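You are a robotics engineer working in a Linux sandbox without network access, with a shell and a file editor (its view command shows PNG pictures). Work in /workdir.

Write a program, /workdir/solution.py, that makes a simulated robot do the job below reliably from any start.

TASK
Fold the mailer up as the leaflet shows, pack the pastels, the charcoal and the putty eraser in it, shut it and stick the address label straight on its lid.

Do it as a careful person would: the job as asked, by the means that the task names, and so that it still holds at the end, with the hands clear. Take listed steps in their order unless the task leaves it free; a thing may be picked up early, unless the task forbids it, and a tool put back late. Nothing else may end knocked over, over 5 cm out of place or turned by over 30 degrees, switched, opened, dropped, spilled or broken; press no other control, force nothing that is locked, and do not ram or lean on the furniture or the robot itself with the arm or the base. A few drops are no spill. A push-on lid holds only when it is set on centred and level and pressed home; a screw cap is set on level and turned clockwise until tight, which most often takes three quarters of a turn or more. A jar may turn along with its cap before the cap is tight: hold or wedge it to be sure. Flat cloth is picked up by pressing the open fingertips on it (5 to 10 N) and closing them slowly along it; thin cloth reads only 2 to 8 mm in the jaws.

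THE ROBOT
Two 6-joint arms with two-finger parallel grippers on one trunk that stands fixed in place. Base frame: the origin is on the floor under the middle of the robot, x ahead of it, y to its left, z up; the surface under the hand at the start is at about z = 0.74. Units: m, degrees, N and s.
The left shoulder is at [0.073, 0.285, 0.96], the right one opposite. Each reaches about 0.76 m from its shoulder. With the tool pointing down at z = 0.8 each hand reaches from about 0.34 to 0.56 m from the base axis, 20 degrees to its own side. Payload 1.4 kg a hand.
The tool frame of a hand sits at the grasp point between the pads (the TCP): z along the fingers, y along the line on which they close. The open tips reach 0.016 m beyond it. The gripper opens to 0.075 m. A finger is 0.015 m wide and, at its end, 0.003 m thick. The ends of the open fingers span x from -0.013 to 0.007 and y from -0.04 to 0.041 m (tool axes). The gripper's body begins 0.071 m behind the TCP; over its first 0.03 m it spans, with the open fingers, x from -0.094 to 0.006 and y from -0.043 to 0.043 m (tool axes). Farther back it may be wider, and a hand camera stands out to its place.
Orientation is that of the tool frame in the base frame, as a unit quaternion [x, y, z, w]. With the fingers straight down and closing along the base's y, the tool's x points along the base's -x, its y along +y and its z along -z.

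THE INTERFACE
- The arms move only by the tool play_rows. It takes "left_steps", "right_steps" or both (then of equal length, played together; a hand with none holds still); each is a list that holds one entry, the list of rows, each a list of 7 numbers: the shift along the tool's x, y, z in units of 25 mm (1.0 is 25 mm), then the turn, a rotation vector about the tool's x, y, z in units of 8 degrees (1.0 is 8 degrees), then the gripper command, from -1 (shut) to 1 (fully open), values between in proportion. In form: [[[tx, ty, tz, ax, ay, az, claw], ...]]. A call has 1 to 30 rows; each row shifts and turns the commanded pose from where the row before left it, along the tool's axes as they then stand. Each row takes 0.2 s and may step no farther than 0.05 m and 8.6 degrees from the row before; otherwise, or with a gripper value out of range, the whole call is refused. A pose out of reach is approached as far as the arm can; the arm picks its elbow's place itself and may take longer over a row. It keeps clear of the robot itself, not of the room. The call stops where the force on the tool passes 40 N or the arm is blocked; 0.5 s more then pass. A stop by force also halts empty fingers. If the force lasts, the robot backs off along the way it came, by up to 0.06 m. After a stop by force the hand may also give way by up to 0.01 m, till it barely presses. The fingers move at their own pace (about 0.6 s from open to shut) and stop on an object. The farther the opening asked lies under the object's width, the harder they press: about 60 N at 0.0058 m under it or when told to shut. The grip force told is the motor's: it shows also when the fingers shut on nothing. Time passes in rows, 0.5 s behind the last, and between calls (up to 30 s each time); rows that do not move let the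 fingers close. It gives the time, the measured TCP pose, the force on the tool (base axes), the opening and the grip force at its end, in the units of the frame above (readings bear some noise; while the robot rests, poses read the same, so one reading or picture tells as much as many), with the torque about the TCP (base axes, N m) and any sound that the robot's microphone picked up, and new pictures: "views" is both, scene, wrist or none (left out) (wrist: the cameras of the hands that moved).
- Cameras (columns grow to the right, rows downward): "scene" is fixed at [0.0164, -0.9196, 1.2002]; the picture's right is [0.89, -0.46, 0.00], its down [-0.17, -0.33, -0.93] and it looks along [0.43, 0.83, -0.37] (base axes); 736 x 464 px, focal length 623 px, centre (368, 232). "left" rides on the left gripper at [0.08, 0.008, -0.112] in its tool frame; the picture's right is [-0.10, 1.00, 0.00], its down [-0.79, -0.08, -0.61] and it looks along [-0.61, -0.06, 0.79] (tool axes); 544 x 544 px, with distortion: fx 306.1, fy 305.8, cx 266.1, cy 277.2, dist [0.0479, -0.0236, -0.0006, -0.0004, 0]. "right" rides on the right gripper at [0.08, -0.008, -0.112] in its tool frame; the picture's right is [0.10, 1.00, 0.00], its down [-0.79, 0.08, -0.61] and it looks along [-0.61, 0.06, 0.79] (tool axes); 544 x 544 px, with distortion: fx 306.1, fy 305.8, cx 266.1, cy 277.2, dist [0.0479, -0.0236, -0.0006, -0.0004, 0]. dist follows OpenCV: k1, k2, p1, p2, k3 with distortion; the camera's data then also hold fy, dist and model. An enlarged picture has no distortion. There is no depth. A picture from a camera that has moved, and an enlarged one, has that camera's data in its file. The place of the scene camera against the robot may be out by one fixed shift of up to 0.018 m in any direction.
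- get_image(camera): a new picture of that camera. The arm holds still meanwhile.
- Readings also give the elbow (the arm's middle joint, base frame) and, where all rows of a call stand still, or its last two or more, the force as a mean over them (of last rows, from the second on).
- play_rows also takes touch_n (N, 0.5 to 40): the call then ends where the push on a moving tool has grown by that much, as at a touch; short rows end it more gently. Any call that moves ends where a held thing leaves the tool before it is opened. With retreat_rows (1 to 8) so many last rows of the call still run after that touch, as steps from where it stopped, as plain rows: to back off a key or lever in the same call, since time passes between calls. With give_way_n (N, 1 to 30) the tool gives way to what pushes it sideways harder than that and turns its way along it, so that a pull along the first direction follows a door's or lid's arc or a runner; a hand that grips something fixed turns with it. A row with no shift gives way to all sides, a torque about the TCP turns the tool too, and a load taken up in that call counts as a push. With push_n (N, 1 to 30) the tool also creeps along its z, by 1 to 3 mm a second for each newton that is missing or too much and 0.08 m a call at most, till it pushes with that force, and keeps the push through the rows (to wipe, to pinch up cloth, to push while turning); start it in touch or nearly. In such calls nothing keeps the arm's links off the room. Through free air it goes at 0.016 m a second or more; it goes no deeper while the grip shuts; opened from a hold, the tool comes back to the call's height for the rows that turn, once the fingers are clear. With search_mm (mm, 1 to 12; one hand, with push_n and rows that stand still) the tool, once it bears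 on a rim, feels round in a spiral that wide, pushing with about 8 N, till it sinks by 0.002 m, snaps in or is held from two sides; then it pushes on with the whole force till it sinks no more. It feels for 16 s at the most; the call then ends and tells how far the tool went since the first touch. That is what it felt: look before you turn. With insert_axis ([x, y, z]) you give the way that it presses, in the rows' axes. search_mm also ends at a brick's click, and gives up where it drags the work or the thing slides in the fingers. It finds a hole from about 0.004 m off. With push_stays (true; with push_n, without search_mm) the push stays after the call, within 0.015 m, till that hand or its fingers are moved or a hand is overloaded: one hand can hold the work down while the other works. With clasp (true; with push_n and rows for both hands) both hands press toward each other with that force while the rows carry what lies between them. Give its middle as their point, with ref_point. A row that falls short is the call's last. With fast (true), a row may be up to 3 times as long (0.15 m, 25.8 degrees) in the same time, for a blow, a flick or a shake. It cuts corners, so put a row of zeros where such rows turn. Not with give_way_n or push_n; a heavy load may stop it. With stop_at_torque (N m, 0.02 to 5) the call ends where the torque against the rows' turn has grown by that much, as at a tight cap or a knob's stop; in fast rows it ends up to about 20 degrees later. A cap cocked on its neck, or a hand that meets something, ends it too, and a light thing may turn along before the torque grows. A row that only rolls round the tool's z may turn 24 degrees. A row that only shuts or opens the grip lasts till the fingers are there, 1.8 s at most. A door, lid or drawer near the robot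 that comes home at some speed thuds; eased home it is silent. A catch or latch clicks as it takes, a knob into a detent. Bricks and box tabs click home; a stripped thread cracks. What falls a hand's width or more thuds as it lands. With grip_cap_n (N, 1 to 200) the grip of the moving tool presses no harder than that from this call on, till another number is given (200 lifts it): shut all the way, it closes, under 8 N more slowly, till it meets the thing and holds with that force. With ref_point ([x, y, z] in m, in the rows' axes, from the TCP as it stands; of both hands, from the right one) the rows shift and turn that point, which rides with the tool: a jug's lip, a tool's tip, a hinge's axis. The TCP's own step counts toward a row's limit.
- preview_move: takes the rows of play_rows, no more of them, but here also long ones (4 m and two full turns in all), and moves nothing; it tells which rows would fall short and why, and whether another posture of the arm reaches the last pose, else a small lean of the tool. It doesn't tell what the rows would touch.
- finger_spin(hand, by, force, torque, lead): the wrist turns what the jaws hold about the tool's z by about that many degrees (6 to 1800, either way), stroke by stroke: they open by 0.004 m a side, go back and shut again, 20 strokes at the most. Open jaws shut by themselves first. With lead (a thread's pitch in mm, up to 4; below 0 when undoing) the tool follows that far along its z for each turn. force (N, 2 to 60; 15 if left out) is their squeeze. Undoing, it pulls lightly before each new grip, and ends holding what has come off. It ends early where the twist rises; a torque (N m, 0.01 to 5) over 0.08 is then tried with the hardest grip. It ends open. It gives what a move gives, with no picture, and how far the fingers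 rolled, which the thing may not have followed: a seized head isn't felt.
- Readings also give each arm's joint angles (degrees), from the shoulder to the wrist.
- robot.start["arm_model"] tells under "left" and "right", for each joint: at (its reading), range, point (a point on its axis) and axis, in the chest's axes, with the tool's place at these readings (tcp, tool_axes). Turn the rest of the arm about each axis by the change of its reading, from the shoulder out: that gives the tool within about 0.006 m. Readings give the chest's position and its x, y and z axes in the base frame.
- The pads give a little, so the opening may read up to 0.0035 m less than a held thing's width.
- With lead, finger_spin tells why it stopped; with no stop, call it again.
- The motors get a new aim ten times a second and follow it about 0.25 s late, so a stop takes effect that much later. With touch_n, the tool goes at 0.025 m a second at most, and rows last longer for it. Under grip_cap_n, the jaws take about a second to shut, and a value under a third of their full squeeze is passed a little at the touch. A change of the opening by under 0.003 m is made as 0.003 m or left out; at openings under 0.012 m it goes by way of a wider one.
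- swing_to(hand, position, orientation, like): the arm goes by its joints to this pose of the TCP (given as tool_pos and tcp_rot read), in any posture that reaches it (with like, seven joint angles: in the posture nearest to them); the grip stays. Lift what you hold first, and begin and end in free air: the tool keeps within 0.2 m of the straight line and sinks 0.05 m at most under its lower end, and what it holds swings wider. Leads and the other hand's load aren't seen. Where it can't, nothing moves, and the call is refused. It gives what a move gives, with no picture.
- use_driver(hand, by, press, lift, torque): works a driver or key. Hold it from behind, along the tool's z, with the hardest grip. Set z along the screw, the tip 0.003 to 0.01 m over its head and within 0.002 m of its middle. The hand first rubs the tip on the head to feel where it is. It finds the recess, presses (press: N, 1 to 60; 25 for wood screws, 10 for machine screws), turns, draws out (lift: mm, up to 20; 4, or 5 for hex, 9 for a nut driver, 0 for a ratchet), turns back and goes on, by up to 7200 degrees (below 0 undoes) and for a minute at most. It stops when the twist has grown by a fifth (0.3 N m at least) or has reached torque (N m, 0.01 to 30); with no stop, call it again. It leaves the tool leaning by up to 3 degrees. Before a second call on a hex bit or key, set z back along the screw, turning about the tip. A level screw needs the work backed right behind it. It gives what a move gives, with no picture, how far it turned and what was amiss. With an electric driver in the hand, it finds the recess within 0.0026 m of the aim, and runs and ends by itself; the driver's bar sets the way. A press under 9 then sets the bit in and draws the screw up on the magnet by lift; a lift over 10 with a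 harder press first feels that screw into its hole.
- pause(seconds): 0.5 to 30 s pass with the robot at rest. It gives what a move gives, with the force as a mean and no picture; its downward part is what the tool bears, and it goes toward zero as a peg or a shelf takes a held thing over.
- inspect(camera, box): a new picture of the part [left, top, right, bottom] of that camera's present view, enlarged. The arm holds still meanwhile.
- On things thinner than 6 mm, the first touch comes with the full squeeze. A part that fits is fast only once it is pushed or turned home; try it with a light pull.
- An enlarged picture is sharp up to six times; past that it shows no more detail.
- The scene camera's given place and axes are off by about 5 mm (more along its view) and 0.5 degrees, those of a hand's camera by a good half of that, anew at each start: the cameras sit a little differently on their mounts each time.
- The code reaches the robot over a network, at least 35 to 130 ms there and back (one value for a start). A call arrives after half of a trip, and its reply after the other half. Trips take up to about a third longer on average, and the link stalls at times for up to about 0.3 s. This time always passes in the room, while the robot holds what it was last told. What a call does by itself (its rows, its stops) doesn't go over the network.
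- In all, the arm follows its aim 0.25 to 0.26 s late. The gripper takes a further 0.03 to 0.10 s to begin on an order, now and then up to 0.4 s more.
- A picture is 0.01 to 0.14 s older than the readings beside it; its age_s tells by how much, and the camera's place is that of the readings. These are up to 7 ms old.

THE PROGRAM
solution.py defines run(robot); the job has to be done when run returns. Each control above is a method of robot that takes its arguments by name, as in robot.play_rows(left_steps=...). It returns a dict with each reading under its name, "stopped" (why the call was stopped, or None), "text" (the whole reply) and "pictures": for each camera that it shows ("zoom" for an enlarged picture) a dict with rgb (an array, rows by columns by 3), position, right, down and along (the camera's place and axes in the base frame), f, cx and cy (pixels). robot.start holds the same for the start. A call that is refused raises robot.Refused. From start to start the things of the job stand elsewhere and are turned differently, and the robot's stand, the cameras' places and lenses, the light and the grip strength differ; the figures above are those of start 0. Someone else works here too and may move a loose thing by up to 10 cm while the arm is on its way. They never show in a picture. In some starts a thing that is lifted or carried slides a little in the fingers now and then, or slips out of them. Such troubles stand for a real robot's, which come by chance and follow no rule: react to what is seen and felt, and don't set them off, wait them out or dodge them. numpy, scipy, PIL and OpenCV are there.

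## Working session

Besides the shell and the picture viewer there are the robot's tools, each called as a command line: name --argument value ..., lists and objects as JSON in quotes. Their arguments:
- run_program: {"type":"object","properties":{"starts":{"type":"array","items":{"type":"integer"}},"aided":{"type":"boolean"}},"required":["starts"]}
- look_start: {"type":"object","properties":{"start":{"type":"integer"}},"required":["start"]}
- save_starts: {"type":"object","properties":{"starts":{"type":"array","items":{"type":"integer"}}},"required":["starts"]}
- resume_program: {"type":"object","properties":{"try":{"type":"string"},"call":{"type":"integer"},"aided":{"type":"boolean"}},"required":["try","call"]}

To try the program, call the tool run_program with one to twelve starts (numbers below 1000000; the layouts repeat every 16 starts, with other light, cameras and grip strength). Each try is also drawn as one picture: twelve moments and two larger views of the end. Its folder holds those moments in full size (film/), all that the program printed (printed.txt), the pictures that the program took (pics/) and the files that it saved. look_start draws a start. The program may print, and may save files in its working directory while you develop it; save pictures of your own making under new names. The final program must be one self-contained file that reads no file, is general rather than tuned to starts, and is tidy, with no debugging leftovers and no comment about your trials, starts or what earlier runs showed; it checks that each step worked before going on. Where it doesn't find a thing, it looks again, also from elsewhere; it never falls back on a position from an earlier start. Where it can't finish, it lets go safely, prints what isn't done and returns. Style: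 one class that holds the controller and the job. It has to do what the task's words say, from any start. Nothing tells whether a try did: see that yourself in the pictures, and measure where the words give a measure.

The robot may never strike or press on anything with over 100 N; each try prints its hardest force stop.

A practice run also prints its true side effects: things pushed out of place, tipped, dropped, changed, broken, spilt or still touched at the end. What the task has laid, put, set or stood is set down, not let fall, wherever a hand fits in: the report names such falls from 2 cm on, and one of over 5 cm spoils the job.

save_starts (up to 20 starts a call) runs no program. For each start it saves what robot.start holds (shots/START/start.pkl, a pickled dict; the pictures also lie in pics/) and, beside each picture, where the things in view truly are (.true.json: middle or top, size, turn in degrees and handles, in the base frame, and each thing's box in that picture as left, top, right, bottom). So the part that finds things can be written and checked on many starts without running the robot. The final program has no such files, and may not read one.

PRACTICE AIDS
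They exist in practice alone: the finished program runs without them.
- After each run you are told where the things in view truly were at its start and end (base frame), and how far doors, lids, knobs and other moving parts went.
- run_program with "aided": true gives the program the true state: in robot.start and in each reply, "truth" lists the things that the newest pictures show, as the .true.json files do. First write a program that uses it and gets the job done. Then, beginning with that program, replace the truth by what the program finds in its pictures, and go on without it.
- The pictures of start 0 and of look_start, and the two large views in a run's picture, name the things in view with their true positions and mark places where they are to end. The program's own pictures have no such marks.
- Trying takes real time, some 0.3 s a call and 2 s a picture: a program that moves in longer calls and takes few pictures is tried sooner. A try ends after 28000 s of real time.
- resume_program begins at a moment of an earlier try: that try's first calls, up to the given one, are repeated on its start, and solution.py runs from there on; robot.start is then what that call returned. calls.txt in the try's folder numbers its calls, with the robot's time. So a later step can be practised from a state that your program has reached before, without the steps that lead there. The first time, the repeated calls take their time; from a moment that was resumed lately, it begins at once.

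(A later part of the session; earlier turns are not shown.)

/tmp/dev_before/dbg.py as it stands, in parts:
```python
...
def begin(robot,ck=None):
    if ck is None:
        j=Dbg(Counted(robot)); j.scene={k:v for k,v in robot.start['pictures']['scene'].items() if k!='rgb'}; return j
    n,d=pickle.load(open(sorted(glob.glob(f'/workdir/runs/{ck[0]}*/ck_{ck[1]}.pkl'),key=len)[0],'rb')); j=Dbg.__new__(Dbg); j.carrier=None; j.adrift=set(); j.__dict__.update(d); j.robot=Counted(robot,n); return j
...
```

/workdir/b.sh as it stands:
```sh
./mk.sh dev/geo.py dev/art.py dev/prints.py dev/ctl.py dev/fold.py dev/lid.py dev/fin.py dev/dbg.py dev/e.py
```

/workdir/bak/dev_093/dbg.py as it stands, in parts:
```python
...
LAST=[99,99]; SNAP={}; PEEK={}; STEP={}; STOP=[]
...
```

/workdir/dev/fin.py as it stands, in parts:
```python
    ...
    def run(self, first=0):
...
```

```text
truly, parts that move: mailer front wall turns from 90 (shut) to 0 (open) degrees: 0 at the start, 0 to 152.4 on the way, 89.4 at the end; mailer right front ear turns from 90 (shut) to 0 (open) degrees: -0 at the start, -49.3 to 142.2 on the way, 89.5 at the end; mailer left front ear turns from 90 (shut) to 0 (open) degrees: -0 at the start, -49.3 to 152.5 on the way, 89.5 at the end; mailer right inner wall turns from 90 (shut) to 0 (open) degrees: 0 at the start, -0.1 to 107.6 on the way, 89.5 at the end; mailer right wall top turns from 90 (shut) to 0 (open) degrees: 0 at the start, 0 to 99.3 on the way, 89.9 at the end; mailer right outer wall turns from 90 (shut) to 0 (open) degrees: -0 at the start, -0 to 90.3 on the way, 89.6 at the end; mailer left outer wall turns from 90 (shut) to 0 (open) degrees: -0 at the start, -0.2 to 90.3 on the way, 89.6 at the end; mailer back wall turns from 90 (shut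) to 0 (open) degrees: -0 at the start, -0 to 147.1 on the way, 90.8 at the end
Trouble: stopped in row 14 (left hand): the force on the tool passed its limit at 60 N (the readings are from after the stop); the commanded pose is now the measured one
Trouble: the front wall doesn't stand
Trouble: the camera has lost the pastels
The mailer is folded, packed, shut and labelled.

start 174: the program ran to its end; ended at 1342 s after 577 calls; force stops 0; side effects: none; picture: runs/124_start174/film.png
truly, at the start (base frame, m): mailer middle [0.439, 0.079, 0.741], turned -71.0 degrees; pastels middle [0.515, -0.298, 0.757], turned -102.0 degrees; mailer inside top [0.443, 0.08, 0.743], turned -71.0 degrees; charcoal middle [0.442, -0.278, 0.756], turned -108.0 degrees; putty eraser middle [0.378, -0.271, 0.756], turned -97.0 degrees; label middle [0.448, 0.43, 0.815], turned -90.0 degrees; picking board middle [0.452, -0.281, 0.744], turned -105.0 degrees; mailer left front ear middle [0.311, 0.162, 0.741], turned to -0.0 degrees (shut 90.0, open 0.0); mailer front wall middle [0.35, 0.047, 0.741], turned to 0.0 degrees (shut 90.0, open 0.0); mailer right front ear middle [0.391, -0.067, 0.741], turned to -0.0 degrees (shut 90.0, open 0.0); mailer left outer wall middle [0.395, 0.205, 0.741], turned to -0.0 degrees (shut 90.0, open 0.0); mailer left wall top middle [0.382, 0.242, 0.741], turned to 0.0 degrees (shut 90.0, open 0.0); mailer right inner wall middle [0.509, -0.12, 0.741], turned to 0.0 degrees (shut 90.0, open 0.0); mailer right wall top middle [0.496, -0.084, 0.741], turned to 0.0 degrees (shut 90.0, open 0.0); mailer left inner wall middle [0.369, 0.278, 0.741], turned to 0.0 degrees (shut 90.0, open 0.0); mailer right outer wall middle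 [0.483, -0.048, 0.741], turned to -0.0 degrees (shut 90.0, open 0.0)
truly, at the end (base frame, m): label middle [0.387, 0.032, 0.812], turned -103.0 degrees; label feeder middle [0.474, 0.43, 0.777], turned -90.0 degrees; picking board middle [0.452, -0.282, 0.744], turned -105.0 degrees; mailer left wall top middle [0.409, 0.131, 0.813], turned to 88.6 degrees (shut 90.0, open 0.0); mailer left outer wall middle [0.41, 0.134, 0.777], turned to 89.6 degrees (shut 90.0, open 0.0); mailer left inner wall middle [0.408, 0.127, 0.778], turned to 90.8 degrees (shut 90.0, open 0.0); mailer right wall top middle [0.367, -0.055, 0.813], turned to 89.0 degrees (shut 90.0, open 0.0); mailer right outer wall middle [0.366, -0.058, 0.777], turned to 89.6 degrees (shut 90.0, open 0.0); mailer front wall middle [0.33, 0.051, 0.777], turned to 89.4 degrees (shut 90.0, open 0.0); mailer lid middle [0.389, 0.038, 0.81], turned to 91.5 degrees (shut 90.0, open 0.0); mailer right lid wing middle [0.37, -0.048, 0.784], turned to 89.2 degrees (shut 90.0, open 0.0); mailer back wall middle [0.445, 0.025, 0.777], turned to 90.8 degrees (shut 90.0, open 0.0); folded orange t-shirt middle [0.472, 0.635, 0.771], turned -89.0 degrees; folded orange t-shirt middle [0.481, 0.628, 0.75], turned -91.0 degrees; mailer leaflet middle [0.729, -0.285, 0.873], turned -90.0 degrees
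truly, parts that move: mailer left front ear turns from 90 (shut) to 0 (open) degrees: -0 at the start, -58 to 147.2 on the way, 89.5 at the end; mailer front wall turns from 90 (shut) to 0 (open) degrees: 0 at the start, 0 to 154.9 on the way, 89.4 at the end; mailer right front ear turns from 90 (shut) to 0 (open) degrees: -0 at the start, -58 to 139.9 on the way, 89.5 at the end; mailer left outer wall turns from 90 (shut) to 0 (open) degrees: -0 at the start, -0.9 to 90.2 on the way, 89.6 at the end; mailer left wall top turns from 90 (shut) to 0 (open) degrees: 0 at the start, 0 to 99.2 on the way, 88.6 at the end; mailer right inner wall turns from 90 (shut) to 0 (open) degrees: 0 at the start, 0 to 109.4 on the way, 90.4 at the end; mailer right wall top turns from 90 (shut) to 0 (open) degrees: 0 at the start, -0.4 to 99.2 on the way, 89 at the end; mailer left inner wall turns from 90 (shut) to 0 (open) degrees: 0 at the start, 0 to 104.3 on the way, 90.8 at the end
The mailer is folded, packed, shut and labelled.

start 175: the program ran to its end; ended at 937 s after 425 calls; force stops 0; side effects: none; picture: runs/124_start175/film.png
truly, at the start (base frame, m): mailer middle [0.332, 0.062, 0.741], turned -100.0 degrees; pastels middle [0.384, -0.338, 0.757], turned -84.0 degrees; mailer inside top [0.336, 0.062, 0.743], turned -100.0 degrees; charcoal middle [0.309, -0.342, 0.756], turned -90.0 degrees; putty eraser middle [0.245, -0.356, 0.756], turned -79.0 degrees; label middle [0.298, 0.38, 0.815], turned -90.0 degrees; mailer front wall middle [0.24, 0.08, 0.741], turned to 0.0 degrees (shut 90.0, open 0.0); mailer right front ear middle [0.219, -0.04, 0.741], turned to -0.0 degrees (shut 90.0, open 0.0); mailer right outer wall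 middle [0.308, -0.069, 0.741], turned to -0.0 degrees (shut 90.0, open 0.0); mailer right wall top middle [0.301, -0.108, 0.741], turned to 0.0 degrees (shut 90.0, open 0.0); mailer back wall middle [0.425, 0.045, 0.741], turned to -0.0 degrees (shut 90.0, open 0.0); mailer left front ear middle [0.263, 0.199, 0.741], turned to -0.0 degrees (shut 90.0, open 0.0); mailer right back ear middle [0.402, -0.074, 0.741], turned to 0.0 degrees (shut 90.0, open 0.0); mailer left outer wall middle [0.357, 0.194, 0.741], turned to -0.0 degrees (shut 90.0, open 0.0); mailer right inner wall middle [0.294, -0.145, 0.741], turned to 0.0 degrees (shut 90.0, open 0.0); mailer left back ear middle [0.446, 0.165, 0.741], turned to 0.0 degrees (shut 90.0, open 0.0)
truly, at the end (base frame, m): mailer middle [0.343, 0.034, 0.741], turned -90.0 degrees; pastels middle [0.384, -0.338, 0.757], turned -84.0 degrees; charcoal middle [0.309, -0.342, 0.756], turned -90.0 degrees; putty eraser middle [0.245, -0.356, 0.756], turned -79.0 degrees; label middle [0.298, 0.38, 0.815], turned -90.0 degrees; mailer left inner wall middle [0.344, 0.144, 0.815], turned to 66.9 degrees (shut 90.0, open 0.0); mailer left wall top middle [0.344, 0.177, 0.8], turned to 42.9 degrees (shut 90.0, open 0.0); mailer left lid wing middle [0.439, 0.146, 0.863], turned to -0.6 degrees (shut 90.0, open 0.0); mailer left front ear middle [0.309, 0.129, 0.777], turned to 88.7 degrees (shut 90.0, open 0.0); mailer left outer wall middle [0.344, 0.155, 0.769], turned to 50.6 degrees (shut 90.0, open 0.0); mailer left back ear middle [0.381, 0.13, 0.779], turned to 86.5 degrees (shut 90.0, open 0.0); mailer lid middle [0.438, 0.033, 0.863], turned to -20.0 degrees (shut 90.0, open 0.0); picking board middle [0.319, -0.342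, 0.744], turned -87.0 degrees; mailer front wall middle [0.282, 0.034, 0.777], turned to 86.5 degrees (shut 90.0, open 0.0); mailer tuck flap middle [0.48, 0.033, 0.942], turned to -1.1 degrees (shut 90.0, open 0.0); label feeder middle [0.324, 0.38, 0.777], turned -90.0 degrees
truly, parts that move: mailer front wall turns from 90 (shut) to 0 (open) degrees: 0 at the start, 0 to 153.9 on the way, 86.5 at the end; mailer right front ear turns from 90 (shut) to 0 (open) degrees: -0 at the start, -54.6 to 140.9 on the way, 83.6 at the end; mailer right outer wall turns from 90 (shut) to 0 (open) degrees: -0 at the start, -0.2 to 0.4 on the way, 0.2 at the end; mailer right wall top turns from 90 (shut) to 0 (open) degrees: 0 at the start, 0 to 0.2 on the way, 0.1 at the end; mailer back wall turns from 90 (shut) to 0 (open) degrees: -0 at the start, -0 to 146.2 on the way, 82.3 at the end; mailer left front ear turns from 90 (shut) to 0 (open) degrees: -0 at the start, -54.6 to 148.2 on the way, 88.7 at the end; mailer right back ear turns from 90 (shut) to 0 (open) degrees: 0 at the start, -23.7 to 0 on the way, -10.7 at the end; mailer left outer wall turns from 90 (shut) to 0 (open) degrees: -0 at the start, -0.1 to 90 on the way, 50.6 at the end
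Trouble: the left side's tabs haven't clicked home
Trouble: the left side's tabs haven't clicked home
Trouble: the left side's tabs haven't clicked home
Trouble: the left side's tabs haven't clicked home
Trouble: the left side's tabs haven't clicked home
Not done: roll in one side; roll in the other side; set the mailer ready; pack the charcoal; pack the pastels; pack the putty eraser; fold the tuck flap; fold the right wing; fold the left wing; shut the lid; lay the label on the lid; press the label on

start 176: the program ran to its end; ended at 1447 s after 616 calls; force stops 0; side effects: none; picture: runs/124_start176/film.png
truly, at the start (base frame, m): mailer middle [0.307, -0.049, 0.741], turned -68.0 degrees; pastels middle [0.428, -0.384, 0.757], turned -81.0 degrees; mailer inside top [0.311, -0.048, 0.743], turned -68.0 degrees; charcoal middle [0.354, -0.392, 0.756], turned -87.0 degrees; putty eraser middle [0.291, -0.409, 0.756], turned -76.0 degrees; label middle [0.348, 0.33, 0.815], turned -90.0 degrees; mailer left outer wall middle [0.257, 0.075, 0.741], turned to -0.0 degrees (shut 90.0, open 0.0); mailer front wall middle [0.22, -0.084, 0.741], turned to 0.0 degrees (shut 90.0, open 0.0); mailer left front ear middle [0.175, 0.029, 0.741], turned to -0.0 degrees (shut 90.0, open 0.0); mailer back wall middle [0.395, -0.014, 0.741], turned to -0.0 degrees (shut 90.0, open 0.0); mailer left wall top middle [0.243, 0.111, 0.741], turned to 0.0 degrees (shut 90.0, open 0.0); mailer left back ear middle [0.348, 0.098, 0.741], turned to 0.0 degrees (shut 90.0, open 0.0); mailer left inner wall middle [0.229, 0.147, 0.741], turned to 0.0 degrees (shut 90.0, open 0.0); mailer right front ear middle [0.266, -0.197, 0.741], turned to -0.0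 degrees (shut 90.0, open 0.0); mailer right outer wall middle [0.357, -0.174, 0.741], turned to -0.0 degrees (shut 90.0, open 0.0); mailer right inner wall middle [0.386, -0.245, 0.741], turned to 0.0 degrees (shut 90.0, open 0.0)
truly, at the end (base frame, m): mailer middle [0.388, 0.047, 0.741], turned -102.0 degrees; label middle [0.387, 0.043, 0.812], turned -103.0 degrees; label feeder middle [0.374, 0.33, 0.777], turned -90.0 degrees; picking board middle [0.364, -0.391, 0.744], turned -84.0 degrees; mailer left wall top middle [0.409, 0.14, 0.813], turned to 88.5 degrees (shut 90.0, open 0.0); mailer left front ear middle [0.377, 0.147, 0.776], turned to 89.5 degrees (shut 90.0, open 0.0); folded orange t-shirt middle [0.372, 0.535, 0.771], turned -89.0 degrees; mailer left outer wall middle [0.41, 0.143, 0.777], turned to 89.6 degrees (shut 90.0, open 0.0); mailer left lid wing middle [0.409, 0.132, 0.784], turned to 89.2 degrees (shut 90.0, open 0.0); mailer left inner wall middle [0.408, 0.136, 0.778], turned to 90.9 degrees (shut 90.0, open 0.0); folded orange t-shirt middle [0.381, 0.528, 0.75], turned -91.0 degrees; mailer right wall top middle [0.368, -0.046, 0.813], turned to 88.2 degrees (shut 90.0, open 0.0); mailer front wall middle [0.33, 0.06, 0.777], turned to 89.4 degrees (shut 90.0, open 0.0); mailer leaflet middle [0.629, -0.385, 0.873], turned -90.0 degrees; mailer lid middle [0.389, 0.047, 0.81], turned to 91.4 degrees (shut 90.0, open 0.0); mailer right outer wall middle [0.367, -0.049, 0.777], turned to 89.6 degrees (shut 90.0, open 0.0)
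truly, parts that move: mailer left outer wall turns from 90 (shut) to 0 (open) degrees: -0 at the start, -0 to 90.2 on the way, 89.6 at the end; mailer front wall turns from 90 (shut) to 0 (open) degrees: 0 at the start, 0 to 154.5 on the way, 89.4 at the end; mailer left front ear turns from 90 (shut) to 0 (open) degrees: -0 at the start, -56.6 to 144.4 on the way, 89.5 at the end; mailer back wall turns from 90 (shut) to 0 (open) degrees: -0 at the start, -0 to 144.6 on the way, 90.9 at the end; mailer left wall top turns from 90 (shut) to 0 (open) degrees: 0 at the start, -0.4 to 99.3 on the way, 88.5 at the end; mailer left back ear turns from 90 (shut) to 0 (open) degrees: 0 at the start, -19.6 to 139.1 on the way, 89.5 at the end; mailer left inner wall turns from 90 (shut) to 0 (open) degrees: 0 at the start, 0 to 107.5 on the way, 90.9 at the end; mailer right front ear turns from 90 (shut) to 0 (open) degrees: -0 at the start, -56.6 to 145.7 on the way, 89.5 at the end
Trouble: the camera has lost the putty eraser
The mailer is folded, packed, shut and labelled.

start 177: the program ran to its end; ended at 1404 s after 589 calls; force stops 0; side effects: none; picture: runs/124_start177/film.png
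truly, at the start (base frame, m): mailer middle [0.401, 0.117, 0.741], turned -88.0 degrees; pastels middle [0.435, -0.28, 0.757], turned -111.0 degrees; mailer inside top [0.405, 0.117, 0.743], turned -88.0 degrees; charcoal middle [0.366, -0.25, 0.756], turned -117.0 degrees; putty eraser middle [0.304, -0.233, 0.756], turned -106.0 degrees; label middle [0.348, 0.48, 0.815], turned -90.0 degrees; mailer right front ear middle [0.313, -0.007, 0.741], turned to -0.0 degrees (shut 90.0, open 0.0); mailer right inner wall middle [0.409, -0.094, 0.741], turned to 0.0 degrees (shut 90.0, open 0.0); mailer right wall top middle [0.408, -0.055, 0.741], turned to 0.0 degrees (shut 90.0, open 0.0); mailer right outer wall middle [0.406, -0.017, 0.741], turned to -0.0 degrees (shut 90.0, open 0.0); mailer front wall middle [0.307, 0.114, 0.741], turned to 0.0 degrees (shut 90.0, open 0.0); picking board middle [0.376, -0.254, 0.744], turned -114.0 degrees; mailer left front ear middle [0.304, 0.235, 0.741], turned to -0.0 degrees (shut 90.0, open 0.0); mailer right back ear middle [0.499, -0.001, 0.741], turned to 0.0 degrees (shut 90.0, open 0.0); mailer left outer wall middle [0.396, 0.251, 0.741], turned to -0.0 degrees (shut 90.0, open 0.0); mailer left wall top middle [0.395, 0.29, 0.741], turned to 0.0 degrees (shut 90.0, open 0.0)
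truly, at the end (base frame, m): label middle [0.397, 0.033, 0.812], turned -101.0 degrees; picking board middle [0.376, -0.254, 0.744], turned -114.0 degrees; label feeder middle [0.374, 0.48, 0.777], turned -90.0 degrees; mailer left wall top middle [0.412, 0.131, 0.813], turned to 86.3 degrees (shut 90.0, open 0.0); mailer left inner wall middle [0.412, 0.127, 0.778], turned to 93.1 degrees (shut 90.0, open 0.0); mailer right wall top middle [0.372, -0.055, 0.813], turned to 89.7 degrees (shut 90.0, open 0.0); mailer right outer wall middle [0.371, -0.058, 0.777], turned to 89.6 degrees (shut 90.0, open 0.0); mailer front wall middle [0.334, 0.051, 0.777], turned to 89.4 degrees (shut 90.0, open 0.0); mailer lid middle [0.393, 0.038, 0.81], turned to 91.5 degrees (shut 90.0, open 0.0); mailer right lid wing middle [0.376, -0.047, 0.784], turned to 91.0 degrees (shut 90.0, open 0.0); mailer leaflet middle [0.629, -0.235, 0.873], turned -90.0 degrees; mailer back wall middle [0.449, 0.026, 0.777], turned to 90.8 degrees (shut 90.0, open 0.0); folded orange t-shirt middle [0.372, 0.685, 0.771], turned -89.0 degrees; folded orange t-shirt middle [0.381, 0.678, 0.75], turned -91.0 degrees
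truly, parts that move: mailer right front ear turns from 90 (shut) to 0 (open) degrees: -0 at the start, -53.9 to 135.4 on the way, 89.5 at the end; mailer right inner wall turns from 90 (shut) to 0 (open) degrees: 0 at the start, 0 to 108.9 on the way, 89.7 at the end; mailer right wall top turns from 90 (shut) to 0 (open) degrees: 0 at the start, -0.1 to 98.8 on the way, 89.7 at the end; mailer right outer wall turns from 90 (shut) to 0 (open) degrees: -0 at the start, -0 to 90.2 on the way, 89.6 at the end; mailer front wall turns from 90 (shut) to 0 (open) degrees: 0 at the start, 0 to 153.7 on the way, 89.4 at the end; mailer left front ear turns from 90 (shut) to 0 (open) degrees: -0 at the start, -53.9 to 151.5 on the way, 89.5 at the end; mailer right back ear turns from 90 (shut) to 0 (open) degrees: 0 at the start, -18.3 to 144.2 on the way, 89.5 at the end; mailer left outer wall turns from 90 (shut) to 0 (open) degrees: -0 at the start, -0.3 to 90.2 on the way, 89.6 at the end
The mailer is folded, packed, shut and labelled.

start 178: the program ran to its end; ended at 1413 s after 611 calls; force stops 0; side effects: none; picture: runs/124_start178/film.png
truly, at the start (base frame, m): mailer middle [0.336, -0.048, 0.741], turned -62.0 degrees; pastels middle [0.386, -0.415, 0.757], turned -84.0 degrees; mailer inside top [0.34, -0.046, 0.743], turned -62.0 degrees; charcoal middle [0.311, -0.418, 0.756], turned -90.0 degrees; putty eraser middle [0.248, -0.431, 0.756], turned -79.0 degrees; label middle [0.348, 0.28, 0.815], turned -90.0 degrees; mailer left front ear middle [0.197, 0.015, 0.741], turned to -0.0 degrees (shut 90.0, open 0.0); mailer left outer wall middle [0.273, 0.07, 0.741], turned to -0.0 degrees (shut 90.0, open 0.0); mailer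 front wall middle [0.253, -0.093, 0.741], turned to 0.0 degrees (shut 90.0, open 0.0); mailer left wall top middle [0.254, 0.104, 0.741], turned to 0.0 degrees (shut 90.0, open 0.0); mailer left back ear middle [0.361, 0.103, 0.741], turned to 0.0 degrees (shut 90.0, open 0.0); mailer left inner wall middle [0.236, 0.138, 0.741], turned to 0.0 degrees (shut 90.0, open 0.0); mailer back wall middle [0.42, -0.003, 0.741], turned to -0.0 degrees (shut 90.0, open 0.0); picking board middle [0.321, -0.418, 0.744], turned -87.0 degrees; mailer right front ear middle [0.312, -0.199, 0.741], turned to -0.0 degrees (shut 90.0, open 0.0); mailer right outer wall middle [0.4, -0.166, 0.741], turned to -0.0 degrees (shut 90.0, open 0.0)
truly, at the end (base frame, m): mailer middle [0.379, 0.048, 0.741], turned -102.0 degrees; label middle [0.379, 0.043, 0.812], turned -103.0 degrees; label feeder middle [0.374, 0.28, 0.777], turned -90.0 degrees; picking board middle [0.322, -0.418, 0.744], turned -88.0 degrees; folded orange t-shirt middle [0.372, 0.485, 0.771], turned -89.0 degrees; mailer left wall top middle [0.398, 0.141, 0.813], turned to 88.9 degrees (shut 90.0, open 0.0); folded orange t-shirt middle [0.381, 0.478, 0.75], turned -91.0 degrees; mailer left front ear middle [0.366, 0.148, 0.776], turned to 89.5 degrees (shut 90.0, open 0.0); mailer left outer wall middle [0.399, 0.145, 0.777], turned to 89.6 degrees (shut 90.0, open 0.0); mailer left lid wing middle [0.398, 0.133, 0.784], turned to 89.4 degrees (shut 90.0, open 0.0); mailer left inner wall middle [0.397, 0.138, 0.778], turned to 90.6 degrees (shut 90.0, open 0.0); mailer right wall top middle [0.36, -0.045, 0.813], turned to 88.6 degrees (shut 90.0, open 0.0); mailer lid middle [0.379, 0.048, 0.81], turned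 to 91.5 degrees (shut 90.0, open 0.0); mailer front wall middle [0.321, 0.06, 0.777], turned to 89.4 degrees (shut 90.0, open 0.0); mailer right outer wall middle [0.359, -0.048, 0.777], turned to 89.6 degrees (shut 90.0, open 0.0); mailer leaflet middle [0.629, -0.435, 0.873], turned -90.0 degrees
truly, parts that move: mailer left front ear turns from 90 (shut) to 0 (open) degrees: -0 at the start, -52 to 138.6 on the way, 89.5 at the end; mailer left outer wall turns from 90 (shut) to 0 (open) degrees: -0 at the start, -0.6 to 90.3 on the way, 89.6 at the end; mailer front wall turns from 90 (shut) to 0 (open) degrees: 0 at the start, 0 to 153.1 on the way, 89.4 at the end; mailer left wall top turns from 90 (shut) to 0 (open) degrees: 0 at the start, -0.1 to 99.4 on the way, 88.9 at the end; mailer left back ear turns from 90 (shut) to 0 (open) degrees: 0 at the start, -19.2 to 144.7 on the way, 89.5 at the end; mailer left inner wall turns from 90 (shut) to 0 (open) degrees: 0 at the start, 0 to 105.8 on the way, 90.6 at the end; mailer back wall turns from 90 (shut) to 0 (open) degrees: -0 at the start, -0 to 144.5 on the way, 90.8 at the end; mailer right front ear turns from 90 (shut) to 0 (open) degrees: -0 at the start, -52 to 150.5 on the way, 89.5 at the end
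The mailer is folded, packed, shut and labelled.

start 179: the program ran to its end; ended at 1348 s after 593 calls; force stops 0; side effects: none; picture: runs/124_start179/film.png
truly, at the start (base frame, m): mailer middle [0.345, 0.098, 0.741], turned -106.0 degrees; pastels middle [0.501, -0.347, 0.757], turned -96.0 degrees; mailer inside top [0.349, 0.097, 0.743], turned -106.0 degrees; charcoal middle [0.427, -0.336, 0.756], turned -102.0 degrees; putty eraser middle [0.362, -0.336, 0.756], turned -91.0 degrees; label middle [0.398, 0.43, 0.815], turned -90.0 degrees; mailer front wall middle [0.255, 0.124, 0.741], turned to 0.0 degrees (shut 90.0, open 0.0); mailer left front ear middle [0.29, 0.24, 0.741], turned to -0.0 degrees (shut 90.0, open 0.0); mailer left outer wall middle [0.383, 0.226, 0.741], turned to -0.0 degrees (shut 90.0, open 0.0); mailer back wall middle [0.436, 0.071, 0.741], turned to -0.0 degrees (shut 90.0, open 0.0); mailer right front ear middle [0.222, 0.007, 0.741], turned to -0.0 degrees (shut 90.0, open 0.0); mailer right outer wall middle [0.308, -0.031, 0.741], turned to -0.0 degrees (shut 90.0, open 0.0); mailer left wall top middle [0.394, 0.264, 0.741], turned to 0.0 degrees (shut 90.0, open 0.0); mailer left back ear middle [0.469, 0.188, 0.741], turned to 0.0 degrees (shut 90.0, open 0.0); mailer right back ear middle [0.401, -0.045, 0.741], turned to 0.0 degrees (shut 90.0, open 0.0); mailer right wall top middle [0.297, -0.068, 0.741], turned to 0.0 degrees (shut 90.0, open 0.0)
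truly, at the end (base frame, m): label middle [0.381, 0.035, 0.812], turned -102.0 degrees; label feeder middle [0.424, 0.43, 0.777], turned -90.0 degrees; picking board middle [0.436, -0.337, 0.744], turned -99.0 degrees; mailer left wall top middle [0.403, 0.135, 0.813], turned to 85.6 degrees (shut 90.0, open 0.0); mailer left inner wall middle [0.402, 0.131, 0.778], turned to 93.8 degrees (shut 90.0, open 0.0); mailer right wall top middle [0.362, -0.051, 0.813], turned to 88.8 degrees (shut 90.0, open 0.0); mailer lid middle [0.383, 0.042, 0.81], turned to 91.3 degrees (shut 90.0, open 0.0); mailer front wall middle [0.324, 0.055, 0.777], turned to 89.4 degrees (shut 90.0, open 0.0); mailer right outer wall middle [0.362, -0.054, 0.777], turned to 89.6 degrees (shut 90.0, open 0.0); mailer right lid wing middle [0.365, -0.043, 0.784], turned to 90.0 degrees (shut 90.0, open 0.0); folded orange t-shirt middle [0.422, 0.635, 0.771], turned -89.0 degrees; folded orange t-shirt middle [0.431, 0.628, 0.75], turned -91.0 degrees; mailer back wall middle [0.439, 0.03, 0.777], turned to 91.0 degrees (shut 90.0, open 0.0); mailer leaflet middle [0.689, -0.278, 0.873], turned -92.0 degrees
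truly, parts that move: mailer front wall turns from 90 (shut) to 0 (open) degrees: 0 at the start, 0 to 152.1 on the way, 89.4 at the end; mailer left front ear turns from 90 (shut) to 0 (open) degrees: -0 at the start, -48.2 to 149.7 on the way, 89.5 at the end; mailer left outer wall turns from 90 (shut) to 0 (open) degrees: -0 at the start, -0.1 to 90.3 on the way, 89.6 at the end; mailer back wall turns from 90 (shut) to 0 (open) degrees: -0 at the start, -0 to 142.3 on the way, 91 at the end; mailer right front ear turns from 90 (shut) to 0 (open) degrees: -0 at the start, -48.2 to 145 on the way, 89.5 at the end; mailer right outer wall turns from 90 (shut) to 0 (open) degrees: -0 at the start, -0 to 90.3 on the way, 89.6 at the end; mailer left wall top turns from 90 (shut) to 0 (open) degrees: 0 at the start, -0.6 to 99 on the way, 85.6 at the end; mailer left back ear turns from 90 (shut) to 0 (open) degrees: 0 at the start, -1.2 to 142.5 on the way, 89.5 at the end
The mailer is folded, packed, shut and labelled.
```

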